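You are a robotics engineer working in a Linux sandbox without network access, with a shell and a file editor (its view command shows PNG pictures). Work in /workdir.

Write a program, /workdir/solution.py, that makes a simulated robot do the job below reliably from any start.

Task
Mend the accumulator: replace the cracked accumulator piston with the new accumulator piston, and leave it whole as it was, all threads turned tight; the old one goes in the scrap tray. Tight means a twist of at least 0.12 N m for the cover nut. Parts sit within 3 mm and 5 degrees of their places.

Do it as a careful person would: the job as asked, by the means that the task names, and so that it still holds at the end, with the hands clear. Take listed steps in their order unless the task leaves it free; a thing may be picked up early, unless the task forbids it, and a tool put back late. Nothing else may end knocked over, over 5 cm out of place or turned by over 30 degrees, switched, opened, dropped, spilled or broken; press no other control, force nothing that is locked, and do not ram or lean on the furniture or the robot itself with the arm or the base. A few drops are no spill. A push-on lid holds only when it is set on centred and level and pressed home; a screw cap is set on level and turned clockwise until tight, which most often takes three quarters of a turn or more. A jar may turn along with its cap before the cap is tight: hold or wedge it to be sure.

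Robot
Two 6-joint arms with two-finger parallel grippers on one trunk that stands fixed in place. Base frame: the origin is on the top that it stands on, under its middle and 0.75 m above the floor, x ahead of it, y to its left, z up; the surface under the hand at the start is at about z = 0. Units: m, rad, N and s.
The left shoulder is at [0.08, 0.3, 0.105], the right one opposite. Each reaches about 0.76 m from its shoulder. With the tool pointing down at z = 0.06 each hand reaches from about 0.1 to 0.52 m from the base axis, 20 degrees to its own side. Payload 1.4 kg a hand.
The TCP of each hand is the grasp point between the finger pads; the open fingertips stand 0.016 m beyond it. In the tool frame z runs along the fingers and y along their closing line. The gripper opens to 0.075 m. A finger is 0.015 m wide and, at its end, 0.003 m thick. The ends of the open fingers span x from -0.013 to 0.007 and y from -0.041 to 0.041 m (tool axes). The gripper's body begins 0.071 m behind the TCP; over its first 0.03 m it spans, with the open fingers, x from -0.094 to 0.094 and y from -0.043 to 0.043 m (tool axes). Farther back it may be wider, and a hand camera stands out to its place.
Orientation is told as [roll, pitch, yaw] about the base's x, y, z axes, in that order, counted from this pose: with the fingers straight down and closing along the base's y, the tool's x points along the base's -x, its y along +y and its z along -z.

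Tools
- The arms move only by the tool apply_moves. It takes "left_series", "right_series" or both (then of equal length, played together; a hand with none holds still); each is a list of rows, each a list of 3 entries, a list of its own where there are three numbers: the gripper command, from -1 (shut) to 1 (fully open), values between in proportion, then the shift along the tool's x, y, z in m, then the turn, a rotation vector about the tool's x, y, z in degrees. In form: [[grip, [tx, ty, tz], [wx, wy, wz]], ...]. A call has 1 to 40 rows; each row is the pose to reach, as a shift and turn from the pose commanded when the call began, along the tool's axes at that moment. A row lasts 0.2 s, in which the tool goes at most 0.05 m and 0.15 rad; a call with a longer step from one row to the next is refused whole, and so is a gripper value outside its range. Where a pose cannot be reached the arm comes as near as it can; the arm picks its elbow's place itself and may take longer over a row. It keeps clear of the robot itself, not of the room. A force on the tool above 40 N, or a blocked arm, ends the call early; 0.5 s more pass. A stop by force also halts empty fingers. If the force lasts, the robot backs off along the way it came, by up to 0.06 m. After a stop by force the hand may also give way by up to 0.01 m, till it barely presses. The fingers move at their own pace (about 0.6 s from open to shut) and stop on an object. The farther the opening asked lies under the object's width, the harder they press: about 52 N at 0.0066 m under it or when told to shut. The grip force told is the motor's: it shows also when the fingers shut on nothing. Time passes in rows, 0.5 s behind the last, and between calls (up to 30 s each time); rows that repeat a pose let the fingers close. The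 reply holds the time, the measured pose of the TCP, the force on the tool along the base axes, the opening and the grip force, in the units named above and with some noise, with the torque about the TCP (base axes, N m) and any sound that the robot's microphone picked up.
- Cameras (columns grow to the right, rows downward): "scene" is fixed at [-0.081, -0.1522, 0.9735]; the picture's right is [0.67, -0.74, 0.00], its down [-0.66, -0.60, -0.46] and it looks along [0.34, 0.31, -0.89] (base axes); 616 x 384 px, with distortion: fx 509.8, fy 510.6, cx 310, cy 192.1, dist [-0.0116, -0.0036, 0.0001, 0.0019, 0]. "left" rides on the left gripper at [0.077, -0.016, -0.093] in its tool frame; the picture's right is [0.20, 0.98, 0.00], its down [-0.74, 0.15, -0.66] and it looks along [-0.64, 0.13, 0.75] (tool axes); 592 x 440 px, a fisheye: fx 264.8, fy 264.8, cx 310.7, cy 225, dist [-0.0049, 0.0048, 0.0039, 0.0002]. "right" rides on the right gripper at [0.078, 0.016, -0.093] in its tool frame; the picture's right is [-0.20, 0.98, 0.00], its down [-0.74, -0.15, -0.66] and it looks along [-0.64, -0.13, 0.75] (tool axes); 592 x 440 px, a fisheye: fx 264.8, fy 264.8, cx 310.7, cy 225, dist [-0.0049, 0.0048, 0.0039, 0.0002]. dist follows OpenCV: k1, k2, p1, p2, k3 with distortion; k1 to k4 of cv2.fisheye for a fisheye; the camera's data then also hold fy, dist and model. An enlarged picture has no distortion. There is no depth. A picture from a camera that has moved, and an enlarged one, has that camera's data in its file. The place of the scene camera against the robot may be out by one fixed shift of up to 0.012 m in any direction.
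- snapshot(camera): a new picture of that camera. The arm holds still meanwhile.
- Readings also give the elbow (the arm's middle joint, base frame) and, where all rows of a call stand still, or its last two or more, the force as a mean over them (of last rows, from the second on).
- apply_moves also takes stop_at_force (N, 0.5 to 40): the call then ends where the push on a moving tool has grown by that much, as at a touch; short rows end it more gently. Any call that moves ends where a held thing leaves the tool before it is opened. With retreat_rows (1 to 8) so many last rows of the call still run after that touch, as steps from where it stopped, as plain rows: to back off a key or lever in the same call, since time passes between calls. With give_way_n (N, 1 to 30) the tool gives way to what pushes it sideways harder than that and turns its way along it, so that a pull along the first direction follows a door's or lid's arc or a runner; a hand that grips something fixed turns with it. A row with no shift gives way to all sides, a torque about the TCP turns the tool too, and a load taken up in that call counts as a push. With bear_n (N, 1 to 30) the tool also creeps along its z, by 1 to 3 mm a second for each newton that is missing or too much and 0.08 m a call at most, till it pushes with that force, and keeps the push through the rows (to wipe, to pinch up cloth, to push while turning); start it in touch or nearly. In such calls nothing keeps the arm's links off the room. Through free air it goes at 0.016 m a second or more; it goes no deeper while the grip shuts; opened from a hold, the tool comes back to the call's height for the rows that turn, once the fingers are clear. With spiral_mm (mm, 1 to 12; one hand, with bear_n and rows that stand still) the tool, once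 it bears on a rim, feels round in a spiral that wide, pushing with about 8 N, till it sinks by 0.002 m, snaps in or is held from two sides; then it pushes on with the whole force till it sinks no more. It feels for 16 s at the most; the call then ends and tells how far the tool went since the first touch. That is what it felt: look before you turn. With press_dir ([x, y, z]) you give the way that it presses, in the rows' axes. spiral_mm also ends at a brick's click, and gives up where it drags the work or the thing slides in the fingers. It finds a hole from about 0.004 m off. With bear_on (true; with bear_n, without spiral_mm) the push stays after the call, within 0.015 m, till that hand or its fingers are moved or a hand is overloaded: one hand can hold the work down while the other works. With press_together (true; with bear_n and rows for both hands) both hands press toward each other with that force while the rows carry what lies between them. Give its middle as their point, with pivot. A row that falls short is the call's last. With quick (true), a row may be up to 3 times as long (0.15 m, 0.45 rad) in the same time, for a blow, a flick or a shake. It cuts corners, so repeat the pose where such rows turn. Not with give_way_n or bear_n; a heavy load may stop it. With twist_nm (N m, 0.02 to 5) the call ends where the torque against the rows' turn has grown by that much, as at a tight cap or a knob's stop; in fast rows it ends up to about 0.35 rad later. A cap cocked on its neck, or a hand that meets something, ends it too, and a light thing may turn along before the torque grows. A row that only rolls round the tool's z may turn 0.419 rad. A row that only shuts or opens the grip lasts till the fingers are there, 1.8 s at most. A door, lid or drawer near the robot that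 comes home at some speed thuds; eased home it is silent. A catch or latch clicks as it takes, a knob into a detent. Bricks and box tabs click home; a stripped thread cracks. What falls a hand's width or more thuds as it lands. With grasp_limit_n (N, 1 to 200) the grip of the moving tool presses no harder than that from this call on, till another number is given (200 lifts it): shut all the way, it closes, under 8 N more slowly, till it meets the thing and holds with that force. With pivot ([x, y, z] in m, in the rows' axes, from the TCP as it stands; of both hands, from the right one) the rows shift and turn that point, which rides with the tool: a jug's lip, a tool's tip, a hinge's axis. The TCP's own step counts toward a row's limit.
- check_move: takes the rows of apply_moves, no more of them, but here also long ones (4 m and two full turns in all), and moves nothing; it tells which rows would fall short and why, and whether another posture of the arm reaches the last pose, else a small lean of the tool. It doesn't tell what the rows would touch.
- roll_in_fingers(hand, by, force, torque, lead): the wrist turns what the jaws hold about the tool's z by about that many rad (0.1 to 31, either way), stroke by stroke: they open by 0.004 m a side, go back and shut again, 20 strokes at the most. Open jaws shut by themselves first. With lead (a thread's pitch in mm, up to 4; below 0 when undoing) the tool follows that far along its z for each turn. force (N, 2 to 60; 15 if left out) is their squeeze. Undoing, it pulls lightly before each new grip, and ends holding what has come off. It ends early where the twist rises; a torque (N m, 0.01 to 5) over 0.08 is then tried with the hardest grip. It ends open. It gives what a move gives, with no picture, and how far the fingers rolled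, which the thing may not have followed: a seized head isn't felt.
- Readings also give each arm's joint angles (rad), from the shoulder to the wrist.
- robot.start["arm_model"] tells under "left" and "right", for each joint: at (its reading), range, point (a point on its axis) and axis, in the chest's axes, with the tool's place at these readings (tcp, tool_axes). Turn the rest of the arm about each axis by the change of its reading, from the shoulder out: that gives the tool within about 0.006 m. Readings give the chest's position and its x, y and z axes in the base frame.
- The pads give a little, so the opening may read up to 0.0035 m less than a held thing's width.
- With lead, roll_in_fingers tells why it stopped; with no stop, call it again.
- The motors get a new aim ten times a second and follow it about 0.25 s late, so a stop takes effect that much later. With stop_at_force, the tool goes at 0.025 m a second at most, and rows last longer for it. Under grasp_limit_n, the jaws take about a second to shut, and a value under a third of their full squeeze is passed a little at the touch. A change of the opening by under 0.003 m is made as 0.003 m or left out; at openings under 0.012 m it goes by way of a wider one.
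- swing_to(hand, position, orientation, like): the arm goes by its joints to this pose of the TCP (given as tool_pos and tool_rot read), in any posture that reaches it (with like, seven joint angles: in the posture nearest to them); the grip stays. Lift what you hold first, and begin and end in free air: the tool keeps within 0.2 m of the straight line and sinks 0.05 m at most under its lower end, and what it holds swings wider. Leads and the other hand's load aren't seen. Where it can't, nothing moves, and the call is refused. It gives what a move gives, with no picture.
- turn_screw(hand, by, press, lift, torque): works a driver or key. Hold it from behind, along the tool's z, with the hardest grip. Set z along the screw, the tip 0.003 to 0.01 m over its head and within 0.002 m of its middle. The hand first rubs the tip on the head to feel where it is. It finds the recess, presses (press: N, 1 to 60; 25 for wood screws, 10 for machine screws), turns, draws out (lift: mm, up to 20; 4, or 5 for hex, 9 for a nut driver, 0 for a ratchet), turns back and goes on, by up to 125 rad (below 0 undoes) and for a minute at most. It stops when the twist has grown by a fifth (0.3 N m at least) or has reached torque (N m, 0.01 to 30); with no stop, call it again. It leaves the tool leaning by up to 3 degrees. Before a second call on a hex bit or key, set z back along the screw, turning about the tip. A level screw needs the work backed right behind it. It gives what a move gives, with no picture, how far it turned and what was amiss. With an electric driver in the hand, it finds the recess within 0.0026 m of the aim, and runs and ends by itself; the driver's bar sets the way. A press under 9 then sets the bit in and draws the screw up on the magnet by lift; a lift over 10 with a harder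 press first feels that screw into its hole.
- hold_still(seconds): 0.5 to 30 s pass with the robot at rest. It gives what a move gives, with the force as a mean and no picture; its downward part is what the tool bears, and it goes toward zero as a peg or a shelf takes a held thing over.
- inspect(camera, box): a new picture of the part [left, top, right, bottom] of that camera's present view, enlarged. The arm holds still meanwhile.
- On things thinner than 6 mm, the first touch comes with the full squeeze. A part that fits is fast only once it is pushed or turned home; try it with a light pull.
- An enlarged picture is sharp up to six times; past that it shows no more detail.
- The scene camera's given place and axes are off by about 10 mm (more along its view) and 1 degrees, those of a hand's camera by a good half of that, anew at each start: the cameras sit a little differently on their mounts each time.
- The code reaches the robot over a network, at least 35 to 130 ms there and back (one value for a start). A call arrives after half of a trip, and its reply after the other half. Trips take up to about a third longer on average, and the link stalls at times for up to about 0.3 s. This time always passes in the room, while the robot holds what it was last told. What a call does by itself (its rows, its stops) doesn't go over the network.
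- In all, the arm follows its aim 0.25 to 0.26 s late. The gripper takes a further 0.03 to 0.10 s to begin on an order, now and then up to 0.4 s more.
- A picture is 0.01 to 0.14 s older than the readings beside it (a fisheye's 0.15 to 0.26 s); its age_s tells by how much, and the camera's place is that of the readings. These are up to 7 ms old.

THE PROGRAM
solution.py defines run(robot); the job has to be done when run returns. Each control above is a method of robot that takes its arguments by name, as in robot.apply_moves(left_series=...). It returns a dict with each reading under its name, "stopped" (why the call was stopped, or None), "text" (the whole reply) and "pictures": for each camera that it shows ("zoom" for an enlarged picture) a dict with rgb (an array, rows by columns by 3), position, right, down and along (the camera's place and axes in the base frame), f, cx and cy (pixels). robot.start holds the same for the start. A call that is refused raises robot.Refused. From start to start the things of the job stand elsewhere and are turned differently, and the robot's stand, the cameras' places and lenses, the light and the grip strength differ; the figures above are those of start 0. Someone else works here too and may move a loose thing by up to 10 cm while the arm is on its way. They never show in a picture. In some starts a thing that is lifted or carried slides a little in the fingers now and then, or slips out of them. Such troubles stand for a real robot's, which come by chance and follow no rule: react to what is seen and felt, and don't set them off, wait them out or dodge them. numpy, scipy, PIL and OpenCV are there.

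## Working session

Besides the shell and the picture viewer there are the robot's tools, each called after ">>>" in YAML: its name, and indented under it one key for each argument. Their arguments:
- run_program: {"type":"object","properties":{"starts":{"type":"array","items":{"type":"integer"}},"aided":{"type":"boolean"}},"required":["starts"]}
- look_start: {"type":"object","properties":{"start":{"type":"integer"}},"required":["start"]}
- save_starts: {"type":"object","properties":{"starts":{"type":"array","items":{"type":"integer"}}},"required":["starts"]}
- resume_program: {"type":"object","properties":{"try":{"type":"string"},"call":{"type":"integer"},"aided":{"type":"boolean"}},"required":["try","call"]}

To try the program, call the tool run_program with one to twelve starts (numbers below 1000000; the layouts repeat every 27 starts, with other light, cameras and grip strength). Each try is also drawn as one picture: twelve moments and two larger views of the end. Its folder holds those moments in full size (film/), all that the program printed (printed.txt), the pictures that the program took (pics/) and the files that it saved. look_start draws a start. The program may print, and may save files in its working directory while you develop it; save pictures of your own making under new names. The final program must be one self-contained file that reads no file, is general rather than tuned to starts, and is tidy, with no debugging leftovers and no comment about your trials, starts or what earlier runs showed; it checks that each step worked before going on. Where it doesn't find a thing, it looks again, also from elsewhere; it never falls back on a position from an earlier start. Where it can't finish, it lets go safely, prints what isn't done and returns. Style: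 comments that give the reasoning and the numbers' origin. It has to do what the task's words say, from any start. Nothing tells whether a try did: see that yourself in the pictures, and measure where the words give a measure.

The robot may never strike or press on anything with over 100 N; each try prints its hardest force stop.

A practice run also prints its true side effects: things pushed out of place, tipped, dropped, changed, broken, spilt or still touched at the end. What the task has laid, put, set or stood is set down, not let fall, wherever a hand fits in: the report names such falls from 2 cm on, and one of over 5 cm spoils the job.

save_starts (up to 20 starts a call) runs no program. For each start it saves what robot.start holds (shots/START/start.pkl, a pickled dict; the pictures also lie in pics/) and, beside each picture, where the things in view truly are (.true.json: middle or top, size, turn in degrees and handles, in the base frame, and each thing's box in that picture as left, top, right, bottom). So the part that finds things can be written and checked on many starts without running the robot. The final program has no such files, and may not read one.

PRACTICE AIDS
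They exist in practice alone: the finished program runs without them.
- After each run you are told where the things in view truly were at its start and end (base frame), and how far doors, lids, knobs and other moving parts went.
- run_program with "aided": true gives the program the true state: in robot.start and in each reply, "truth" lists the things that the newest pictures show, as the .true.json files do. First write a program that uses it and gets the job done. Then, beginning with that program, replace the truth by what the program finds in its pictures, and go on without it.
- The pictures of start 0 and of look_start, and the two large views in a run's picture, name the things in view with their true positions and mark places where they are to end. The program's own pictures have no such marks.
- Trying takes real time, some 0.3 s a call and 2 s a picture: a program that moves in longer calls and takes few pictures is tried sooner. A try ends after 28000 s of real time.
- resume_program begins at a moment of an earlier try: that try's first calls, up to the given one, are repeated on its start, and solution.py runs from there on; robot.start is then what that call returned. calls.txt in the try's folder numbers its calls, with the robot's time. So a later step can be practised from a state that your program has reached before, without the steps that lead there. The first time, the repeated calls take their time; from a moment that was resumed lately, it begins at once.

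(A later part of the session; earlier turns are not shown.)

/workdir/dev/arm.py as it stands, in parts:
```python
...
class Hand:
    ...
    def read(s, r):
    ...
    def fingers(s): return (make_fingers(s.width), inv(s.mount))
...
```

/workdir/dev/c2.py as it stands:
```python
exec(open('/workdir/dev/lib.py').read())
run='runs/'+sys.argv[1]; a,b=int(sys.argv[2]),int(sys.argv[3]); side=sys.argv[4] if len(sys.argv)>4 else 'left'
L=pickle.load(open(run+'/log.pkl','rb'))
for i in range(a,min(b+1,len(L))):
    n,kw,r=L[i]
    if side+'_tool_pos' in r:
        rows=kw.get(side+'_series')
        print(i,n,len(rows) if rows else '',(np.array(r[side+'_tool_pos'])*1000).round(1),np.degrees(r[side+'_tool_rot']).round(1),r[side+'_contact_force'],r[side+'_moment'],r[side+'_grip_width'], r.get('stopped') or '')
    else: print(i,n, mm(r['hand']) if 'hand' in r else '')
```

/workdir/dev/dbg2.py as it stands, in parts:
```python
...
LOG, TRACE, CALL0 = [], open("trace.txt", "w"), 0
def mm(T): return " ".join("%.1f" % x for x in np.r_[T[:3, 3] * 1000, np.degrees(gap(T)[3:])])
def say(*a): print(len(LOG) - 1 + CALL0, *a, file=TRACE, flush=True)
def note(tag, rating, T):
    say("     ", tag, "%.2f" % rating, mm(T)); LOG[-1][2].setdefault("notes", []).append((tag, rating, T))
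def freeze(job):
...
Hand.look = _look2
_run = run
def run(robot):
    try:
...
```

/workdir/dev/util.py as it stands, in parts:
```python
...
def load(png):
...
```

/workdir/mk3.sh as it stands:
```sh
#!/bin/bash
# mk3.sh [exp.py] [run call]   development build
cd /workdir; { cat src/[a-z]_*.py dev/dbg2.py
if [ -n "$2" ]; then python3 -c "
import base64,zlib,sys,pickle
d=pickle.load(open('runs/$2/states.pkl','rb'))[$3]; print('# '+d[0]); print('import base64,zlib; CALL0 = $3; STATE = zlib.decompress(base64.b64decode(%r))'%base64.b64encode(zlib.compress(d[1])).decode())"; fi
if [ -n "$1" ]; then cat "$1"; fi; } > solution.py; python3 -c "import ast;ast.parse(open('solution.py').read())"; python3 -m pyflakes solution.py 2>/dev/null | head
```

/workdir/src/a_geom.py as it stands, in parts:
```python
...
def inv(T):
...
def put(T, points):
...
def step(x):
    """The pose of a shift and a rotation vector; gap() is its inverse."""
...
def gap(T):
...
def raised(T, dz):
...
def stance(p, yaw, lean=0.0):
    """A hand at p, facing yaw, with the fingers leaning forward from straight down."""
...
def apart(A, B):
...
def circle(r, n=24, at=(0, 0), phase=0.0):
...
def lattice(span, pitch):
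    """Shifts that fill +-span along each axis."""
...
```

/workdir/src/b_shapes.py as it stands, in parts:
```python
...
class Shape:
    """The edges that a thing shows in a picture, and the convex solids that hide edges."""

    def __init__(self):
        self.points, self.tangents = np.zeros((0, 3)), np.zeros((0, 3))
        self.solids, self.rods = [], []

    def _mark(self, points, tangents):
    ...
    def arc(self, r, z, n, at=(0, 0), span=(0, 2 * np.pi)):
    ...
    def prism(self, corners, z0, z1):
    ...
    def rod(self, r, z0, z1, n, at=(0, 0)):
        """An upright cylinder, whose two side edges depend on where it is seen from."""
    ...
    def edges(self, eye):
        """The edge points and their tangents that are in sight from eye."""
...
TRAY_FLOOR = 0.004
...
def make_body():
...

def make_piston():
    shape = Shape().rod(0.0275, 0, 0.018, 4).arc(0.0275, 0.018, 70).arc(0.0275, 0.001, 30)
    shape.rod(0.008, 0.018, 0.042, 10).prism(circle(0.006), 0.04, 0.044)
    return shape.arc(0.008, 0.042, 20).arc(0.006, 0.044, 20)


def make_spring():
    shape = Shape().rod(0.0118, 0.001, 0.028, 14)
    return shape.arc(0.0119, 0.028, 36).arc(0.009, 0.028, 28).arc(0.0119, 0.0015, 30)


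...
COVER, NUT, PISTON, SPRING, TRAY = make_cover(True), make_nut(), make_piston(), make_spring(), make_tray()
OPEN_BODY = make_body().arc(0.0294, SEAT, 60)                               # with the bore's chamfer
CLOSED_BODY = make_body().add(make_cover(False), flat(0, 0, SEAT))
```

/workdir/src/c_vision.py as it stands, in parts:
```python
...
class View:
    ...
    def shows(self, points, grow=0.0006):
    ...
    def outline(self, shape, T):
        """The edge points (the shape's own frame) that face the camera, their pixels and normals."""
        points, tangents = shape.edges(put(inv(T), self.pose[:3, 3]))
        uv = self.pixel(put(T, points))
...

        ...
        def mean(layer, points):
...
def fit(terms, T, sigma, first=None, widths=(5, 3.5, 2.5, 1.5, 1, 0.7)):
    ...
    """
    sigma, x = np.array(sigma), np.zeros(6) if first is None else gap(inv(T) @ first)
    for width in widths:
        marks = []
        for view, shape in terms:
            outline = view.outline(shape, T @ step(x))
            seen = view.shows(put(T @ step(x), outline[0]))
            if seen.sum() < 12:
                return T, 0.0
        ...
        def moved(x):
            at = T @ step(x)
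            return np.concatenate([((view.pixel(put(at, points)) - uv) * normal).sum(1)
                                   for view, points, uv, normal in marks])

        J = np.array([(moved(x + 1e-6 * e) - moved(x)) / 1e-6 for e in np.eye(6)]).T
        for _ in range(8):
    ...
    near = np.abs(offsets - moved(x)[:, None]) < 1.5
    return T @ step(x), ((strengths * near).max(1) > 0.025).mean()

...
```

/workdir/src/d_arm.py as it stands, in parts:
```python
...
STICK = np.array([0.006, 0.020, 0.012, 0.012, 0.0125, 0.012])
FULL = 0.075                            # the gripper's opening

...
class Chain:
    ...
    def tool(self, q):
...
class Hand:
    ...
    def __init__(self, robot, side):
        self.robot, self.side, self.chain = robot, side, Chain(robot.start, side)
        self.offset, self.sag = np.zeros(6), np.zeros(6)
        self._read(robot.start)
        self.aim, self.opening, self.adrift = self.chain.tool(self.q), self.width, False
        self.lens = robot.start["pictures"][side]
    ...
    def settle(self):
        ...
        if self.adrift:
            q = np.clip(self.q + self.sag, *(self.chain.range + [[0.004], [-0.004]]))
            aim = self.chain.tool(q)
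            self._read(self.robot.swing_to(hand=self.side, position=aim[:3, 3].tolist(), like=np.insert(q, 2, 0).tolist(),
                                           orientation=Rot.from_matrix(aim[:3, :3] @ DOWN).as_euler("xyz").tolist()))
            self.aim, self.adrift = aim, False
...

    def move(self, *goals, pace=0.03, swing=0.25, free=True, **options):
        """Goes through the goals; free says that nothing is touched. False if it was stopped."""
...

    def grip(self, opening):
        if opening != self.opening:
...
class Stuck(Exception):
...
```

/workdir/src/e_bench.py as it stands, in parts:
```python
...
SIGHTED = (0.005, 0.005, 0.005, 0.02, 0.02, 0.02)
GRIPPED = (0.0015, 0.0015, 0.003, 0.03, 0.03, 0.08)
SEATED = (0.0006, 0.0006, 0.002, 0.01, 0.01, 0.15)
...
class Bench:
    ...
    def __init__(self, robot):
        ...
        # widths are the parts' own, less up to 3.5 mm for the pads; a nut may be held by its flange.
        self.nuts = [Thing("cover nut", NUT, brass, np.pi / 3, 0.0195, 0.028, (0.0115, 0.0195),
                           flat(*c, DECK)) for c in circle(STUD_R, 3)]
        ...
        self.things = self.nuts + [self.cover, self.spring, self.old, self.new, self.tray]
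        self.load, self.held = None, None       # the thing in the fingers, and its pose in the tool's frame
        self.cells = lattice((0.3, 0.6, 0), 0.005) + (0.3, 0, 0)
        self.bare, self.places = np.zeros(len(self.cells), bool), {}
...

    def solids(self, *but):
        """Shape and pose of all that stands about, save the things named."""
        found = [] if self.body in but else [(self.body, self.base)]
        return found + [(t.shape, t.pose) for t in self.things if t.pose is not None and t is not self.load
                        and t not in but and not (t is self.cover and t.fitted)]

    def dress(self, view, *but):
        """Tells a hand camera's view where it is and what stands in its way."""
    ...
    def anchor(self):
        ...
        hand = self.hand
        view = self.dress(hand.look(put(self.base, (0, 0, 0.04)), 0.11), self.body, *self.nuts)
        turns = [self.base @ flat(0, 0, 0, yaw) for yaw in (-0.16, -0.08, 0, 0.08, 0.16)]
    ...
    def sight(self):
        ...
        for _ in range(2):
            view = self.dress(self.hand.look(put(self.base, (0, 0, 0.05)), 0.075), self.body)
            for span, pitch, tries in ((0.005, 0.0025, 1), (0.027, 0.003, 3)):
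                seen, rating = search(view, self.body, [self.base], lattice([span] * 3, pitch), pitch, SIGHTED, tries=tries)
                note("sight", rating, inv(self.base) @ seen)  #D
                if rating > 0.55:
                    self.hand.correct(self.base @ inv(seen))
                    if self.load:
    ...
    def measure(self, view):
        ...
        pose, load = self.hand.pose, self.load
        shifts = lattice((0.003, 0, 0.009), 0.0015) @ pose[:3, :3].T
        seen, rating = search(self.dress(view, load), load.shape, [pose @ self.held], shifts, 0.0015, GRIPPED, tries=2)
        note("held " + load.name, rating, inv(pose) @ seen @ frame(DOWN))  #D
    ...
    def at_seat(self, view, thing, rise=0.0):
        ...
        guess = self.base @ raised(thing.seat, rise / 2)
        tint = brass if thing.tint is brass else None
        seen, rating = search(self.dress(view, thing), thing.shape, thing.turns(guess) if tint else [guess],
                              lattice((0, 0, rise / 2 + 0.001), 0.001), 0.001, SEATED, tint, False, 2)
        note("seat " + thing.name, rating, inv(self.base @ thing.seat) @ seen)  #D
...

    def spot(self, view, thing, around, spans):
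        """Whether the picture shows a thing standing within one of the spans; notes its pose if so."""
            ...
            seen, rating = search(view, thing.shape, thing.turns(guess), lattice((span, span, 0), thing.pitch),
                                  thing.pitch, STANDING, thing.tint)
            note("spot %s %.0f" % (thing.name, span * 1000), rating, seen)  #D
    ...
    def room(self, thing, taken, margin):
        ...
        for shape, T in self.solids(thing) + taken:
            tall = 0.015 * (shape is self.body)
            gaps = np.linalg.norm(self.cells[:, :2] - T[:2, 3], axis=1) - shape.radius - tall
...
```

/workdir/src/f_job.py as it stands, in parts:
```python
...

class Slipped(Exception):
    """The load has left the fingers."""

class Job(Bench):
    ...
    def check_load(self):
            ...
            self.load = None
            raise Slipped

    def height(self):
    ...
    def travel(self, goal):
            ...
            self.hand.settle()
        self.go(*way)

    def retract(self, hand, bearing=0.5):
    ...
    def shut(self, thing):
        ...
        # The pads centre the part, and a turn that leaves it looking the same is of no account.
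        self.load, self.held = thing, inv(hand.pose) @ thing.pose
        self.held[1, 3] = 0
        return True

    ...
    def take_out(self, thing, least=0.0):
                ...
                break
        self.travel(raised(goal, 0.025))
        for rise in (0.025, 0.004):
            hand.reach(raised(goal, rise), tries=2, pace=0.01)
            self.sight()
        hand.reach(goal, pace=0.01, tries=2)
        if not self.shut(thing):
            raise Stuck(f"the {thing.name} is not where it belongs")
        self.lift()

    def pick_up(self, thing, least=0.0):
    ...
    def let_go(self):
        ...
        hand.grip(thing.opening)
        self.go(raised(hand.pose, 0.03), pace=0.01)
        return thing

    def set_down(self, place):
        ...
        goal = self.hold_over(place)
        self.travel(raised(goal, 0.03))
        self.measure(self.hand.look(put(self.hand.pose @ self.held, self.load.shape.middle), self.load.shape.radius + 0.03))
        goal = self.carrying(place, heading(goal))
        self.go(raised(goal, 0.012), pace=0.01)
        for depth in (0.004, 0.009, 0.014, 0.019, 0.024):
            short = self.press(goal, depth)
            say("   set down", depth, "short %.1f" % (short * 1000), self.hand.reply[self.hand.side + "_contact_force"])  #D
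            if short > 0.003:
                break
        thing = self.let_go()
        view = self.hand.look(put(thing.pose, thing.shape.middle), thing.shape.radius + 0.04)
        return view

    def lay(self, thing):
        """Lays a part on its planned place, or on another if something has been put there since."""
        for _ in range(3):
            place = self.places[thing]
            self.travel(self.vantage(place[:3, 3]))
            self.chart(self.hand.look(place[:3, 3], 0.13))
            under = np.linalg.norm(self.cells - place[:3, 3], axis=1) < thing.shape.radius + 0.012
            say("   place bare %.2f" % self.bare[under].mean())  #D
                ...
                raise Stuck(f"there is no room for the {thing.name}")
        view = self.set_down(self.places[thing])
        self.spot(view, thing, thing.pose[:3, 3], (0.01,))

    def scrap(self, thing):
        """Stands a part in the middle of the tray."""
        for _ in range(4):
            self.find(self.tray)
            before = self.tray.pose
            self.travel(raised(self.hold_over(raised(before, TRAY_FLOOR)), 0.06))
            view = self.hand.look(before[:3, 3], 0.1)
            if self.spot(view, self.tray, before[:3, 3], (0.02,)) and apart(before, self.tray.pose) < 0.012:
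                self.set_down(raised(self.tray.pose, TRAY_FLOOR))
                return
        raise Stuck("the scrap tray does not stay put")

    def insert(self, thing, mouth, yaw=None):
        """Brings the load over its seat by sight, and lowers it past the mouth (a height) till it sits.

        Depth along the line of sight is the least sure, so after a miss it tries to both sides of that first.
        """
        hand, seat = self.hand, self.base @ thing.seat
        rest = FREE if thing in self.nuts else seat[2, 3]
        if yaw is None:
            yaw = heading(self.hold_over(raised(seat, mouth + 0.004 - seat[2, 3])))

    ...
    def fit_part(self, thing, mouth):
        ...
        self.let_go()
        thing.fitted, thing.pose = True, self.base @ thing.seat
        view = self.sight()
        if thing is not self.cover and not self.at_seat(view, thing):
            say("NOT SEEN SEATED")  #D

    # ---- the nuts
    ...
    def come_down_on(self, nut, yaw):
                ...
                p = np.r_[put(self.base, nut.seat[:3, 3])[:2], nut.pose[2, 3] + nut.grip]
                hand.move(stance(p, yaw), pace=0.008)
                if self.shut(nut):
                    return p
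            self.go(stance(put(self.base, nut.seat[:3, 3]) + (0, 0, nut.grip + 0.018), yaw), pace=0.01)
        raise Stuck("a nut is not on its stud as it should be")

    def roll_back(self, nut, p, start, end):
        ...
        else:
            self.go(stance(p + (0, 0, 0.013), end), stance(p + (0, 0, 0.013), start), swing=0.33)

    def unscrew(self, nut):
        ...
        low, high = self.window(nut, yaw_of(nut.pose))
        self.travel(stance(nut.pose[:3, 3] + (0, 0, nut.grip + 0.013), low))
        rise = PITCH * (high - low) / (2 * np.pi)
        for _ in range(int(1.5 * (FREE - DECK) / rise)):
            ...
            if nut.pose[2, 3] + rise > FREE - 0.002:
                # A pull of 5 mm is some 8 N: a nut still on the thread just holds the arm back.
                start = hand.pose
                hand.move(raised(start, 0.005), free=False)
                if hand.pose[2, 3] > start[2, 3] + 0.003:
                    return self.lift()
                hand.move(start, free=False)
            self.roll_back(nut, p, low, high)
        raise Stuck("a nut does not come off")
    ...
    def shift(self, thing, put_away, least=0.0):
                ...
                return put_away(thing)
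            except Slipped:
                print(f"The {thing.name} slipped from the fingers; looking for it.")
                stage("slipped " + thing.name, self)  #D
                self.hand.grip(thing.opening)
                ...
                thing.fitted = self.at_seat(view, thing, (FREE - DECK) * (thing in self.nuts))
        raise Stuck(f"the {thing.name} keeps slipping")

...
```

```bash
cd /workdir && python3 - <<'E'
def sub(p, *pairs):
    s=open(p).read()
    for a,b in zip(pairs[::2],pairs[1::2]):
        assert s.count(a)==1,(p,a,s.count(a))
        s=s.replace(a,b)
    open(p,'w').write(s)
sub('src/b_shapes.py',
'''    def __init__(self):
        self.points, self.tangents = np.zeros((0, 3)), np.zeros((0, 3))
        self.solids, self.rods = [], []
''','''    def __init__(self, slack=0.0001):
        self.points, self.tangents = np.zeros((0, 3)), np.zeros((0, 3))
        self.solids, self.rods, self.slack = [], [], slack      # slack: how far its size may be off
''',
'''    shape = Shape().rod(0.0118, 0.001, 0.028, 14)
    return shape.arc(0.0119, 0.028, 36).arc(0.009, 0.028, 28).arc(0.0119, 0.0015, 30)
''','''    shape = Shape(0.0003).rod(0.0115, 0.001, 0.028, 14)         # coils make a rough outline
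    return shape.arc(0.0117, 0.028, 36).arc(0.0087, 0.028, 28).arc(0.0116, 0.002, 30)
''',
'''def make_piston():
    shape = Shape().rod(0.0275, 0, 0.018, 4).arc(0.0275, 0.018, 70).arc(0.0275, 0.001, 30)
    shape.rod(0.008, 0.018, 0.042, 10).prism(circle(0.006), 0.04, 0.044)
    return shape.arc(0.008, 0.042, 20).arc(0.006, 0.044, 20)
''','''def make_stem():
    shape = Shape().rod(0.008, 0.025, 0.042, 10).prism(circle(0.006), 0.04, 0.044)
    return shape.arc(0.008, 0.042, 20).arc(0.006, 0.044, 20)


def make_piston():
    shape = make_stem().rod(0.0275, 0, 0.018, 4).prism(circle(0.008), 0.018, 0.03)
    return shape.arc(0.0275, 0.018, 70).arc(0.0275, 0.001, 30)
''',
"OPEN_BODY = make_body()","STEM = make_stem()                                                          # all that a fitted piston shows\nOPEN_BODY = make_body()")
sub('src/c_vision.py',
'''    sigma, x = np.array(sigma), np.zeros(6) if first is None else gap(inv(T) @ first)
    for width in widths:
        marks = []
        for view, shape in terms:
            outline = view.outline(shape, T @ step(x))
            seen = view.shows(put(T @ step(x), outline[0]))
''','''    # The size is a seventh unknown: it is all that one picture tells of distance, and must not count for too much.
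    sigma = np.r_[sigma, terms[0][1].slack / terms[0][1].radius]
    x = np.zeros(7) if first is None else np.r_[gap(inv(T) @ first), 0]

    def pose(x):
        return T @ step(x[:6]) @ np.diag([1 + x[6]] * 3 + [1])

    for width in widths:
        marks = []
        for view, shape in terms:
            outline = view.outline(shape, pose(x))
            seen = view.shows(put(pose(x), outline[0]))
''',
"            at = T @ step(x)\n","            at = pose(x)\n",
"for e in np.eye(6)]).T","for e in np.eye(7)]).T",
"    return T @ step(x), ((strengths","    return T @ step(x[:6]), ((strengths",
"points, tangents = shape.edges(put(inv(T), self.pose[:3, 3]))","points, tangents = shape.edges(put(np.linalg.inv(T), self.pose[:3, 3]))")
s=open('src/d_arm.py').read()
a=s.index("    def move(self, *goals"); b=s.index("    def grip(self")
s=s[:a]+'''    def move(self, *goals, pace=0.03, swing=0.25, exact=False, **options):
        """Goes through the goals; False if it was stopped.

        An exact move ends with a short run-up from above, in which each joint always turns the same
        way. Friction and backlash then repeat, so that its miss can be learnt for the next one.
        """
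        q = self._path(goals, pace, swing)
        if exact:
            q = np.r_[q[:-2], q[-1] - np.outer([1, 1, 1, 0.6, 0.3, 0], RUN_UP)]
        aims = []
        for before, angles in zip(q, q[1:]):
            self.way = np.clip(self.way + (angles - before) / 0.0015, -1, 1)    # reverses within 3 mrad
            aims.append(self._aim(angles + self.way * STICK))
        if swing > 0.135:
            options["quick"] = True
        done = self._send(aims, **options)
        if done and exact:
            self.sag = np.clip(self.sag + 0.9 * (q[-1] - self.q), -0.04, 0.04)
        return done

    def _aim(self, q):
        return self.chain.tool(np.clip(q + self.sag, *(self.chain.range + [[0.004], [-0.004]])))

'''+s[b:]
open('src/d_arm.py','w').write(s)
sub('src/d_arm.py',
"FULL = 0.075 ","# A run-up: more than each joint's backlash of 0.005 rad, and some 6 mm downward for the hand.\nRUN_UP = np.array([0.010, 0.010, 0.012, -0.022, 0.010, 0.010])\nFULL = 0.075 ",
"self.offset, self.sag = np.zeros(6), np.zeros(6)","self.offset, self.sag, self.way = np.zeros((3, 6))",
"self.chain.tool(self.q), self.width, False","self.chain.tool(self.q), self.width, True",
'''            q = np.clip(self.q + self.sag, *(self.chain.range + [[0.004], [-0.004]]))
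            aim = self.chain.tool(q)
            self._read(self.robot.swing_to(hand=self.side, position=aim[:3, 3].tolist(), like=np.insert(q, 2, 0).tolist(),
''','''            aim, like = self._aim(self.q), np.insert(self.q, 2, 0).tolist()
            self._read(self.robot.swing_to(hand=self.side, position=aim[:3, 3].tolist(), like=like,
''')
sub('src/e_bench.py',
"GRIPPED = (0.0015, 0.0015, 0.003, 0.03, 0.03, 0.08)","GRIPPED = (0.0012, 0.0012, 0.003, 0.03, 0.03, 0.08)",
"np.pi / 3, 0.0195, 0.028,","np.pi / 3, 0.0205, 0.028,",
"        self.load, self.held = None, None       # the thing in the fingers, and its pose in the tool's frame\n",
"        # The thing in the fingers, and its pose in the tool's frame: when it was gripped, and now.\n        self.load, self.gripped, self.held = None, None, None\n",
"for span, pitch, tries in ((0.005, 0.0025, 1), (0.027, 0.003, 3)):","for span, pitch, tries, enough in ((0.005, 0.0025, 1, 0.48), (0.027, 0.003, 3, 0.42)):",
"                if rating > 0.55:\n","                if rating > enough:\n",
"[pose @ self.held], shifts, 0.0015, GRIPPED","[pose @ self.gripped], shifts, 0.0015, GRIPPED",
"shifts = lattice((0.003, 0, 0.009), 0.0015) @ pose[:3, :3].T","shifts = lattice((0, 0, 0.012), 0.001)",
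'''        tint = brass if thing.tint is brass else None
        seen, rating = search(self.dress(view, thing), thing.shape, thing.turns(guess) if tint else [guess],
''','''        tint, shape = brass if thing.tint is brass else None, STEM if thing.shape is PISTON else thing.shape
        seen, rating = search(self.dress(view, thing), shape, thing.turns(guess) if tint else [guess],
''')
E
grep -n "reach(\|free=" src/f_job.py
```

```text
161:        self.hand.move(raised(start, 0.03), pace=0.006, swing=0.1, free=False)
179:            hand.reach(raised(goal, rise), tries=2, pace=0.01)
181:        hand.reach(goal, pace=0.01, tries=2)
199:                hand.reach(stance(before[:3, 3] + up + (0, 0, rise), yaw, lean), pace=0.012, tries=2)
206:                hand.reach(stance(thing.pose[:3, 3] + up, yaw, lean), pace=0.008, tries=2)
236:        self.hand.move(aim, pace=0.004, swing=0.1, free=False)
243:        hand.move(hand.pose, free=False)
313:                hand.reach(goal(mouth + 0.003, shift), tolerance=0.0005, tries=2, pace=0.008)
330:            hand.move(raised(hand.pose, mouth + 0.003 - foot), pace=0.006, swing=0.1, free=False)
387:            hand.move(stance(p + (0, 0, rise), high), swing=0.3, free=False)
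391:                hand.move(raised(start, 0.005), free=False)
394:                hand.move(start, free=False)
422:            ended = not hand.move(stance(p - (0, 0, drop), low), swing=0.13 if close else 0.3, free=False, twist_nm=TWIST)
```

```bash
cd /workdir && python3 dev/c2.py 021_start19 94 97 right; python3 dev/c2.py 021_start19 102 105 right;  python3 dev/c2.py 021_start19 110 113 right; grep -v true runs/021_start19/trace.txt | grep -B7 "== put cover nut" | tail -16
```

```text
94 apply_moves 1 [291.5 -25.   80.3] [ -2.1  -1.7 -60.6] [-0.2, -0.8, 3.2] [-0.05, 0.04, 0.05] 0.0173 
95 apply_moves 12 [295.8 -25.8  87.4] [ -0.1   2.9 118.2] [2.3, 2.5, 1.8] [0.01, -0.06, -0.07] 0.0143 
96 apply_moves 2 [296.1 -27.   88.1] [  0.1   3.  118.7] [-0.2, -1.8, -7.9] [-0.2, 0.1, 0.01] 0.0143 
97 apply_moves 2 [296.3 -25.9  87.3] [ -0.2   3.1 118.1] [1.5, -0.5, 2.9] [-0.07, 0.23, 0.1] 0.0143 
102 apply_moves 1 [291.3 -24.6  82.1] [ -1.9  -1.4 -60.5] [-1.0, -0.2, 4.3] [-0.03, -0.17, 0.04] 0.0143 
103 apply_moves 12 [296.3 -26.6  88.1] [  0.1   2.5 118.8] [2.4, 2.5, 3.4] [0.12, -0.08, -0.08] 0.0143 
104 apply_moves 2 [296.3 -27.6  88.8] [  0.3   2.7 119.2] [-1.0, -2.3, -7.5] [0.01, -0.11, 0.06] 0.0141 
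105 apply_moves 2 [296.  -26.2  87.9] [  0.2   2.6 118.9] [0.6, -1.7, 2.5] [-0.06, 0.18, 0.08] 0.0141 
110 apply_moves 1 [291.1 -24.6  82.5] [ -2.   -1.6 -60.3] [-0.9, -0.1, 3.2] [-0.03, -0.15, 0.02] 0.0143 
111 apply_moves 12 [296.3 -25.9  88.3] [ -0.3   3.1 119.6] [4.0, 5.6, 2.8] [0.03, -0.06, -0.05] 0.0143 
112 apply_moves 2 [296.2 -27.1  92.3] [  0.    3.3 120.1] [-0.2, -1.2, -3.4] [0.05, -0.04, 0.03] 0.0143 
113 apply_moves 6 [295.7 -28.9 119.9] [  0.5   3.6 120. ] [-4.3, -6.1, -3.5] [0.04, -0.03, 0.02] 0.0143 
198       sight 0.64 -0.3 -0.5 0.4 -0.1 0.0 0.1
198       seat cover nut 0.74 0.3 -0.1 6.5 -0.0 0.0 -12.7
200    shut cover nut 0.0175 58.2
206       sight 0.63 0.7 0.6 0.4 0.1 -0.1 0.0
206       seat cover nut 0.75 0.3 -0.2 7.1 -0.0 0.0 39.0
208    shut cover nut 0.0139 57.7
211 == put cover nut t 352.8
--
288    shut cover nut 0.0141 57.9
294       sight 0.74 -0.1 0.2 -0.1 0.0 0.0 -0.2
294       seat cover nut 0.76 0.1 -0.2 6.4 0.0 0.0 -0.8
296    shut cover nut 0.0173 57.6
302       sight 0.74 -0.2 -0.2 -0.1 -0.0 0.0 0.3
302       seat cover nut 0.74 0.0 -0.1 7.2 0.0 0.0 -2.9
304    shut cover nut 0.0173 57.8
307 == put cover nut t 507.4
```

```bash
cd /workdir && python3 - <<'E'
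def sub(p, *pairs):
    s=open(p).read()
    for a,b in zip(pairs[::2],pairs[1::2]):
        assert s.count(a)==1,(p,a,s.count(a))
        s=s.replace(a,b)
    open(p,'w').write(s)
def cut(p,a,b,new):
    s=open(p).read(); i=s.index(a); j=s.index(b,i); open(p,'w').write(s[:i]+new+s[j:])
E_='src/e_bench.py'; F='src/f_job.py'
cut(E_,'    def solids(self','    def dress(','''    def solids(self, *but):
        """Shape and pose of all that stands about, save the things named."""
        found = [] if OPEN_BODY in but else [(OPEN_BODY, self.base)]
        return found + [(t.shape, t.pose) for t in self.things if t.pose is not None and t not in (self.load, *but)]

''')
sub(E_,"0.11), self.body, *self.nuts)","0.11), OPEN_BODY, self.cover, *self.nuts)",
"            view = self.dress(self.hand.look(put(self.base, (0, 0, 0.05)), 0.075), self.body)\n",
"            view = self.hand.look(put(self.base, (0, 0, 0.05)), 0.075)\n            self.dress(view, OPEN_BODY, *[self.cover] * self.cover.fitted)\n",
"0.015 * (shape is self.body)","0.015 * (shape is OPEN_BODY)",
'''    def spot(self, view, thing, around, spans):''','''    def spot(self, view, thing, around, spans, alone=True):''',
"thing.pitch, STANDING, thing.tint)","thing.pitch, STANDING, thing.tint, alone)",
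"0.0025, 1, 0.48), (0.027, 0.003, 3, 0.42))","0.0025, 1, 0.45), (0.027, 0.003, 3, 0.38))")
sub(F,'''class Slipped(Exception):
    """The load has left the fingers."""''','''class Lost(Exception):
    """A part is not where it should be, so that its step begins anew; the text says what was noticed."""''',
"            raise Slipped\n","            raise Lost(\"slipped from the fingers\")\n",
'''        self.go(*way)
''','''        self.go(*way, exact=True)

    def reach(self, goal, tolerance):
        """After an exact move: makes up for what the readings say is missing. Height matters less."""
        for _ in range(3):
            if np.linalg.norm((goal - self.hand.pose)[:3, 3] * [1, 1, 0.6]) > tolerance:
                self.go(goal, pace=0.012, exact=True)
''',
"        self.load, self.held = thing, inv(hand.pose) @ thing.pose\n        self.held[1, 3] = 0\n",
"        self.load, self.gripped = thing, inv(hand.pose) @ thing.pose\n        self.gripped[1, 3] = 0\n        self.held = self.gripped\n",
"pace=0.006, swing=0.1, free=False)\n        self.load.fitted","pace=0.006, swing=0.1)\n        self.load.fitted",
'''        self.travel(raised(goal, 0.025))
        for rise in (0.025, 0.004):
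            hand.reach(raised(goal, rise), tries=2, pace=0.01)
            self.sight()
        hand.reach(goal, pace=0.01, tries=2)
        if not self.shut(thing):
            raise Stuck(f"the {thing.name} is not where it belongs")
        self.lift()
''','''        self.travel(raised(goal, 0.03))
        self.reach(raised(goal, 0.03), 0.003)
        if self.at_seat(self.sight(), thing):
            self.reach(raised(goal, 0.003), 0.001)
            self.sight()
            self.reach(goal, 0.0008)
            if self.shut(thing):
                return self.lift()
        raise Stuck(f"the {thing.name} is not where it belongs")
''',
"hand.reach(stance(before[:3, 3] + up + (0, 0, rise), yaw, lean), pace=0.012, tries=2)","self.reach(stance(before[:3, 3] + up + (0, 0, rise), yaw, lean), 0.002)",
"hand.reach(stance(thing.pose[:3, 3] + up, yaw, lean), pace=0.008, tries=2)","self.reach(stance(thing.pose[:3, 3] + up, yaw, lean), 0.0008)",
"self.hand.move(aim, pace=0.004, swing=0.1, free=False)","self.hand.move(aim, pace=0.004, swing=0.1)",
"hand.move(hand.pose, free=False)","hand.move(hand.pose)",
"        self.go(raised(hand.pose, 0.03), pace=0.01)\n        return thing","        self.go(raised(hand.pose, 0.03), pace=0.01)\n        return thing",
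'''        self.go(raised(goal, 0.012), pace=0.01)
        for depth in (0.004, 0.009, 0.014, 0.019, 0.024):
''','''        self.reach(raised(goal, 0.014), 0.0015)
        for depth in np.arange(-0.001, 0.025, 0.005):
''',
'''        thing = self.let_go()
        view = self.hand.look(put(thing.pose, thing.shape.middle), thing.shape.radius + 0.04)
        return view
''','''        self.let_go()
''',
'''        view = self.set_down(self.places[thing])
        self.spot(view, thing, thing.pose[:3, 3], (0.01,))
''','''        self.set_down(self.places[thing])
        self.spot(self.hand.look(thing.pose[:3, 3], thing.shape.radius + 0.04), thing, thing.pose[:3, 3], (0.01,))
''',
'''                self.set_down(raised(self.tray.pose, TRAY_FLOOR))
                return
        raise Stuck("the scrap tray does not stay put")
''','''                break
        else:
            raise Stuck("the scrap tray does not stay put")
        self.set_down(raised(self.tray.pose, TRAY_FLOOR))
        view = self.hand.look(thing.pose[:3, 3], 0.1)
        if not (self.spot(view, thing, thing.pose[:3, 3], (0.01,), False)
                and self.spot(view, self.tray, thing.pose[:3, 3], (0.02,)) and apart(thing.pose, self.tray.pose) < 0.03):
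            raise Lost("is not seen in the tray")
''',
"raised(seat, mouth + 0.004 - seat[2, 3])","raised(seat, mouth + 0.005 - seat[2, 3])",
'''            for _ in range(4):
                hand.reach(goal(mouth + 0.003, shift), tolerance=0.0005, tries=2, pace=0.008)
                self.check_load()
                self.sight()
                off = (hand.pose - goal(mouth + 0.003, shift))[:3, 3]
''','''            for _ in range(3):
                self.reach(goal(mouth + 0.004, shift), 0.0005)
                self.sight()
                off = (hand.pose - goal(mouth + 0.004, shift))[:3, 3]
''',
"            hand.move(raised(hand.pose, mouth + 0.003 - foot), pace=0.006, swing=0.1, free=False)\n",
"            hand.move(raised(hand.pose, mouth + 0.008 - foot), pace=0.006, swing=0.1)\n",
'''        thing.fitted, thing.pose = True, self.base @ thing.seat
        view = self.sight()
        if thing is not self.cover and not self.at_seat(view, thing):
            say("NOT SEEN SEATED")  #D
''','''        thing.pose = self.base @ thing.seat
        thing.fitted = self.at_seat(self.sight(), thing)
        if not thing.fitted:
            raise Lost("does not sit in its place")
''',
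'''                hand.move(stance(p, yaw), pace=0.008)
                if self.shut(nut):
                    return p
            self.go(stance(put(self.base, nut.seat[:3, 3]) + (0, 0, nut.grip + 0.018), yaw), pace=0.01)
''','''                self.reach(stance(p + (0, 0, 0.013), yaw), 0.002)
                hand.move(stance(p, yaw), pace=0.008)
                say("   down", ((hand.pose[:3, 3] - p) * 1000).round(1))  #D
                if hand.pose[2, 3] < p[2] + 0.003 and self.shut(nut):
                    return p
            self.go(stance(put(self.base, nut.seat[:3, 3]) + (0, 0, nut.grip + 0.025), yaw), pace=0.01, exact=True)
''',
"stance(p + (0, 0, 0.013), start), swing=0.33)","stance(p + (0, 0, 0.013), start), swing=0.33, exact=True)",
"nut.grip + 0.013), low))\n        rise","nut.grip + 0.025), low))\n        rise",
"high), swing=0.3, free=False)","high), swing=0.3)",
'''                # A pull of 5 mm is some 8 N: a nut still on the thread just holds the arm back.
                start = hand.pose
                hand.move(raised(start, 0.005), free=False)
                if hand.pose[2, 3] > start[2, 3] + 0.003:
                    return self.lift()
                hand.move(start, free=False)
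''','''                # A pull of 6 mm is some 10 N: a nut still on the thread lets the readings rise by 1 mm.
                start = hand.pose
                hand.move(raised(start, 0.006))
                say("   pull %.1f" % ((hand.pose - start)[2, 3] * 1000))  #D
                if hand.pose[2, 3] > start[2, 3] + 0.003:
                    return self.lift()
                hand.move(start)
''',
"else 0.3, free=False, twist_nm","else 0.3, twist_nm",
'''            except Slipped:
                print(f"The {thing.name} slipped from the fingers; looking for it.")
''','''            except Lost as what:
                print(f"The {thing.name} {what}; looking for it.")
''',
'raise Stuck(f"the {thing.name} keeps slipping")','raise Stuck(f"the {thing.name} keeps getting lost")')
s=open('dev/dbg2.py').read()
s=s.replace('_run = run\n','''_fingers = make_fingers
def make_fingers(w):
    s = _fingers(w); s.w = w; return s
def shape_name(s): return getattr(s, "w", None) if hasattr(s, "w") else [k for k in ("NUT", "COVER", "SPRING", "PISTON", "TRAY", "STEM", "OPEN_BODY", "CLOSED_BODY") if globals()[k] is s][0]
_search = search
def search(view, shape, poses, shifts, pitch, sigma, tint=None, alone=True, tries=3):
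    T, r = _search(view, shape, poses, shifts, pitch, sigma, tint, alone, tries)
    pts = put(T, view.outline(shape, T)[0]); global SHOWN; SHOWN = view.shows(pts).mean() if len(pts) else 0
    LOG[-1][2].setdefault("searches", []).append(dict(pose=view.pose, blockers=[(shape_name(s), B) for s, B in view.blockers], shape=shape_name(shape), poses=poses, shifts=shifts.astype(np.float32) if len(shifts) < 40000 else None, pitch=pitch, sigma=sigma, tint=tint and tint.__name__, alone=alone, tries=tries, T=T, rating=r, shown=SHOWN))
    return T, r
_run = run
''').replace('say("     ", tag, "%.2f" % rating, mm(T))','say("     ", tag, "%.2f/%.2f" % (rating, SHOWN), mm(T))')
open('dev/dbg2.py','w').write(s)
E
./mk3.sh
```

```text
(no output)
```

>>> run_program:
  starts: [14,10,0,5,9,22]
  aided: true

```text
start 14: the program ran to its end; ended at 1482 s after 826 calls; force stops 0; side effects: none; picture: runs/022_start14/film.png
truly, at the start (base frame, m): new accumulator piston middle [0.125, -0.01, 0.022], turned 149.0 degrees; accumulator cover middle [0.298, 0.03, 0.067], turned -90.0 degrees; cover nut middle [0.338, 0.03, 0.065], turned -90.0 degrees; cover nut middle [0.258, 0.076, 0.065], turned -90.0 degrees; cover nut middle [0.259, -0.016, 0.065], turned -90.0 degrees; scrap tray top [0.332, -0.112, 0.004], turned 47.0 degrees; pump cover middle [0.36, -0.4, 0.012], turned -90.0 degrees; scrap tray middle [0.332, -0.112, 0.014], turned 47.0 degrees; outer rotor middle [0.25, -0.425, 0.006], turned -90.0 degrees; inner rotor middle [0.415, 0.55, 0.028], turned -92.0 degrees; pump body middle [0.285, -0.57, 0.018], turned -90.0 degrees; leaflet middle [0.565, 0.019, 0.133], turned -97.0 degrees; pump dowel middle [0.405, -0.605, 0.017], turned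 -90.0 degrees; leaflet middle [0.614, -0.57, 0.133], turned -90.0 degrees; pump dowel middle [0.405, -0.645, 0.017], turned -90.0 degrees; pump screw middle [0.405, -0.685, 0.014], turned -90.0 degrees
truly, at the end (base frame, m): accumulator cover middle [0.298, 0.031, 0.067], turned -90.0 degrees; cover nut middle [0.338, 0.03, 0.064], turned 178.0 degrees; cover nut middle [0.258, 0.076, 0.064], turned 49.0 degrees; cover nut middle [0.259, -0.016, 0.064], turned 44.0 degrees; cracked accumulator piston middle [0.336, -0.118, 0.026], turned -96.0 degrees; scrap tray top [0.332, -0.112, 0.004], turned 47.0 degrees; outer rotor middle [0.25, -0.425, 0.006], turned -90.0 degrees; pump cover middle [0.36, -0.4, 0.012], turned -90.0 degrees; pump body middle [0.285, -0.57, 0.018], turned -90.0 degrees; inner rotor middle [0.415, 0.55, 0.028], turned -92.0 degrees; pump dowel middle [0.405, -0.605, 0.017], turned -90.0 degrees; scrap tray middle [0.332, -0.112, 0.014], turned 47.0 degrees; pump dowel middle [0.405, -0.645, 0.017], turned -90.0 degrees; leaflet middle [0.614, -0.57, 0.133], turned -90.0 degrees; cross screwdriver middle [0.29, -0.795, 0.015], turned -110.0 degrees
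The accumulator is mended and the cracked piston is in the scrap tray.

start 10: the program ran to its end; ended at 917 s after 532 calls; force stops 1, the hardest at 40 N; side effects: new piston is still touched; picture: runs/022_start10/film.png
truly, at the start (base frame, m): new accumulator piston middle [0.195, 0.111, 0.022], turned 32.0 degrees; accumulator cover middle [0.298, -0.02, 0.067], turned -90.0 degrees; cover nut middle [0.338, -0.02, 0.065], turned -90.0 degrees; cover nut middle [0.258, 0.026, 0.065], turned -90.0 degrees; cover nut middle [0.259, -0.066, 0.065], turned -90.0 degrees; scrap tray top [0.412, 0.027, 0.004], turned 164.0 degrees; pump cover middle [0.36, -0.45, 0.012], turned -90.0 degrees; inner rotor middle [0.415, 0.5, 0.028], turned -92.0 degrees; outer rotor middle [0.25, -0.475, 0.006], turned -90.0 degrees; scrap tray middle [0.412, 0.027, 0.014], turned 164.0 degrees; leaflet middle [0.616, -0.044, 0.133], turned -89.0 degrees; pump body middle [0.285, -0.62, 0.018], turned -90.0 degrees; pump dowel middle [0.405, -0.655, 0.017], turned -90.0 degrees; leaflet middle [0.614, -0.62, 0.133], turned -90.0 degrees; pump dowel middle [0.405, -0.695, 0.017], turned -90.0 degrees
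truly, at the end (base frame, m): wide spring middle [0.285, -0.02, 0.029], turned -90.0 degrees; new accumulator piston middle [0.233, -0.39, 0.18], turned -66.0 degrees; narrow spring middle [0.151, -0.073, 0.015], turned -73.0 degrees; accumulator cover middle [0.339, -0.201, 0.015], turned -120.0 degrees; cover nut middle [0.139, -0.001, 0.006], turned 44.0 degrees; cover nut middle [0.298, -0.318, 0.006], turned 145.0 degrees; cover nut middle [0.199, -0.136, 0.006], turned 18.0 degrees; cracked accumulator piston middle [0.415, 0.028, 0.026], turned -98.0 degrees; scrap tray top [0.412, 0.027, 0.004], turned 164.0 degrees; outer rotor middle [0.25, -0.475, 0.006], turned -90.0 degrees; pump cover middle [0.36, -0.45, 0.012], turned -90.0 degrees; inner rotor middle [0.415, 0.5, 0.028], turned -92.0 degrees; pump body middle [0.285, -0.62, 0.018], turned -90.0 degrees; pump dowel middle [0.405, -0.655, 0.017], turned -90.0 degrees; pump dowel middle [0.405, -0.695, 0.017], turned -90.0 degrees
Stopped while fitting the new piston: the new piston does not go into its place. Not done: fitting the new piston; fitting the spring; fitting the cover; tightening a cover nut; tightening a cover nut; tightening a cover nut

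start 0: the program ran to its end; ended at 1486 s after 817 calls; force stops 0; side effects: none; picture: runs/022_start0/film.png
truly, at the start (base frame, m): new accumulator piston middle [0.131, 0.0, 0.022], turned -3.0 degrees; accumulator cover middle [0.248, 0.13, 0.067], turned -90.0 degrees; cover nut middle [0.288, 0.13, 0.065], turned -90.0 degrees; cover nut middle [0.208, 0.176, 0.065], turned -90.0 degrees; cover nut middle [0.209, 0.084, 0.065], turned -90.0 degrees; scrap tray top [0.258, -0.073, 0.004], turned -5.0 degrees; pump cover middle [0.31, -0.3, 0.012], turned -90.0 degrees; leaflet middle [0.526, 0.196, 0.133], turned -92.0 degrees; outer rotor middle [0.2, -0.325, 0.006], turned -90.0 degrees; pump dowel middle [0.355, -0.505, 0.017], turned -90.0 degrees; leaflet middle [0.564, -0.47, 0.133], turned -90.0 degrees; pump body middle [0.235, -0.47, 0.018], turned -90.0 degrees; pump dowel middle [0.355, -0.545, 0.017], turned -90.0 degrees; scrap tray middle [0.258, -0.073, 0.014], turned -5.0 degrees; pump screw middle [0.355, -0.585, 0.014], turned -90.0 degrees; pump screw middle [0.355, -0.625, 0.014], turned -90.0 degrees
truly, at the end (base frame, m): accumulator cover middle [0.248, 0.13, 0.067], turned -90.0 degrees; cover nut middle [0.288, 0.13, 0.064], turned 61.0 degrees; cover nut middle [0.209, 0.176, 0.064], turned 64.0 degrees; cover nut middle [0.209, 0.084, 0.064], turned 44.0 degrees; cracked accumulator piston middle [0.259, -0.075, 0.026], turned -108.0 degrees; scrap tray top [0.258, -0.073, 0.004], turned -5.0 degrees; pump body middle [0.235, -0.47, 0.018], turned -90.0 degrees; outer rotor middle [0.2, -0.325, 0.006], turned -90.0 degrees; pump cover middle [0.31, -0.3, 0.012], turned -90.0 degrees; pump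 dowel middle [0.355, -0.505, 0.017], turned -90.0 degrees; pump dowel middle [0.355, -0.545, 0.017], turned -90.0 degrees; inner rotor middle [0.365, 0.65, 0.028], turned -92.0 degrees; cross screwdriver middle [0.24, -0.695, 0.015], turned -110.0 degrees; leaflet middle [0.564, -0.47, 0.133], turned -90.0 degrees; leaflet middle [0.526, 0.196, 0.133], turned -92.0 degrees; scrap tray middle [0.258, -0.073, 0.014], turned -5.0 degrees
The accumulator is mended and the cracked piston is in the scrap tray.

start 5: the program ran to its end; ended at 922 s after 569 calls; force stops 0; side effects: none; picture: runs/022_start5/film.png
truly, at the start (base frame, m): new accumulator piston middle [0.213, 0.318, 0.022], turned 35.0 degrees; accumulator cover middle [0.198, 0.18, 0.067], turned -90.0 degrees; cover nut middle [0.238, 0.18, 0.065], turned -90.0 degrees; cover nut middle [0.158, 0.226, 0.065], turned -90.0 degrees; cover nut middle [0.159, 0.134, 0.065], turned -90.0 degrees; scrap tray top [0.27, 0.0, 0.004], turned -90.0 degrees; leaflet middle [0.514, -0.42, 0.133], turned -90.0 degrees; pump cover middle [0.26, -0.25, 0.012], turned -90.0 degrees; leaflet middle [0.456, 0.179, 0.133], turned -90.0 degrees; pump dowel middle [0.305, -0.455, 0.017], turned -90.0 degrees; pump dowel middle [0.305, -0.495, 0.017], turned -90.0 degrees; pump body middle [0.185, -0.42, 0.018], turned -90.0 degrees; outer rotor middle [0.15, -0.275, 0.006], turned -90.0 degrees; pump screw middle [0.305, -0.535, 0.014], turned -90.0 degrees; pump screw middle [0.305, -0.575, 0.014], turned -90.0 degrees; scrap tray middle [0.27, 0.0, 0.014], turned -90.0 degrees
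truly, at the end (base frame, m): wide spring middle [0.185, 0.18, 0.029], turned -90.0 degrees; new accumulator piston middle [0.213, 0.318, 0.022], turned 35.0 degrees; narrow spring middle [0.152, 0.05, 0.015], turned -117.0 degrees; accumulator cover middle [0.263, 0.446, 0.015], turned -11.0 degrees; cover nut middle [0.299, 0.253, 0.006], turned 17.0 degrees; cover nut middle [0.3, 0.326, 0.006], turned -87.0 degrees; cracked accumulator piston middle [0.27, -0.001, 0.026], turned -102.0 degrees; scrap tray top [0.27, 0.0, 0.004], turned -90.0 degrees; pump body middle [0.185, -0.42, 0.018], turned -90.0 degrees; pump dowel middle [0.305, -0.455, 0.017], turned -90.0 degrees; pump dowel middle [0.305, -0.495, 0.017], turned -90.0 degrees; pump screw middle [0.305, -0.535, 0.014], turned -90.0 degrees; outer rotor middle [0.15, -0.275, 0.006], turned -90.0 degrees; pump cover middle [0.26, -0.25, 0.012], turned -90.0 degrees; pump screw middle [0.305, -0.575, 0.014], turned -90.0 degrees; leaflet middle [0.514, -0.42, 0.133], turned -90.0 degrees
Stopped while fitting the new piston: the arm was stopped on its way: out of reach. Not done: fitting the new piston; fitting the spring; fitting the cover; tightening a cover nut; tightening a cover nut; tightening a cover nut

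start 9: the program ran to its end; ended at 474 s after 277 calls; force stops 0; side effects: none; picture: runs/022_start9/film.png
truly, at the start (base frame, m): new accumulator piston middle [0.149, -0.16, 0.022], turned -38.0 degrees; accumulator cover middle [0.197, -0.013, 0.067], turned -135.0 degrees; cover nut middle [0.225, -0.041, 0.065], turned -135.0 degrees; cover nut middle [0.201, 0.048, 0.065], turned -135.0 degrees; cover nut middle [0.136, -0.017, 0.065], turned -135.0 degrees; scrap tray top [0.322, -0.06, 0.004], turned 164.0 degrees; leaflet middle [0.426, -0.238, 0.133], turned -135.0 degrees; inner rotor middle [0.647, 0.272, 0.028], turned -137.0 degrees; scrap tray middle [0.322, -0.06, 0.014], turned 164.0 degrees
truly, at the end (base frame, m): new accumulator piston middle [0.149, -0.16, 0.022], turned -38.0 degrees; accumulator cover middle [0.197, -0.013, 0.067], turned -135.0 degrees; cover nut middle [0.368, 0.253, 0.006], turned 20.0 degrees; cover nut middle [0.31, 0.331, 0.006], turned 99.0 degrees; cover nut middle [0.136, -0.017, 0.065], turned -135.0 degrees; scrap tray top [0.322, -0.06, 0.004], turned 164.0 degrees; leaflet middle [0.426, -0.238, 0.133], turned -135.0 degrees; leaflet middle [-0.004, -0.66, 0.133], turned -135.0 degrees; pump cover middle [-0.064, -0.361, 0.012], turned -135.0 degrees
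The cover nut slipped from the fingers; looking for it.
Stopped while undoing a cover nut: the cover nut cannot be picked up. Not done: undoing a cover nut; undoing a cover nut; taking off the cover; taking out the spring; scrapping the cracked piston; fitting the new piston; fitting the spring; fitting the cover; tightening a cover nut; tightening a cover nut; tightening a cover nut

start 22: the program ran to its end; ended at 1446 s after 850 calls; force stops 0; side effects: none; picture: runs/022_start22/film.png
truly, at the start (base frame, m): new accumulator piston middle [0.225, 0.185, 0.022], turned 110.0 degrees; accumulator cover middle [0.298, 0.08, 0.067], turned -90.0 degrees; cover nut middle [0.338, 0.08, 0.065], turned -90.0 degrees; cover nut middle [0.258, 0.126, 0.065], turned -90.0 degrees; cover nut middle [0.259, 0.034, 0.065], turned -90.0 degrees; scrap tray top [0.392, 0.0, 0.004], turned 96.0 degrees; pump cover middle [0.36, -0.35, 0.012], turned -90.0 degrees; outer rotor middle [0.25, -0.375, 0.006], turned -90.0 degrees; pump body middle [0.285, -0.52, 0.018], turned -90.0 degrees; pump dowel middle [0.405, -0.555, 0.017], turned -90.0 degrees; leaflet middle [0.614, -0.52, 0.133], turned -90.0 degrees; scrap tray middle [0.392, 0.0, 0.014], turned 96.0 degrees; pump dowel middle [0.405, -0.595, 0.017], turned -90.0 degrees; inner rotor middle [0.415, 0.6, 0.028], turned -92.0 degrees; leaflet middle [0.578, 0.019, 0.133], turned -94.0 degrees; pump screw middle [0.405, -0.635, 0.014], turned -90.0 degrees
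truly, at the end (base frame, m): accumulator cover middle [0.298, 0.08, 0.067], turned -90.0 degrees; cover nut middle [0.338, 0.08, 0.064], turned 68.0 degrees; cover nut middle [0.258, 0.126, 0.064], turned 62.0 degrees; cover nut middle [0.259, 0.034, 0.064], turned 52.0 degrees; cracked accumulator piston middle [0.394, -0.001, 0.026], turned -88.0 degrees; scrap tray top [0.392, 0.0, 0.004], turned 96.0 degrees; outer rotor middle [0.25, -0.375, 0.006], turned -90.0 degrees; pump body middle [0.285, -0.52, 0.018], turned -90.0 degrees; pump cover middle [0.36, -0.35, 0.012], turned -90.0 degrees; pump dowel middle [0.405, -0.555, 0.017], turned -90.0 degrees; pump dowel middle [0.405, -0.595, 0.017], turned -90.0 degrees; inner rotor middle [0.415, 0.6, 0.028], turned -92.0 degrees; cross screwdriver middle [0.29, -0.745, 0.015], turned -110.0 degrees; leaflet middle [0.614, -0.52, 0.133], turned -90.0 degrees
The accumulator is mended and the cracked piston is in the scrap tray.
```

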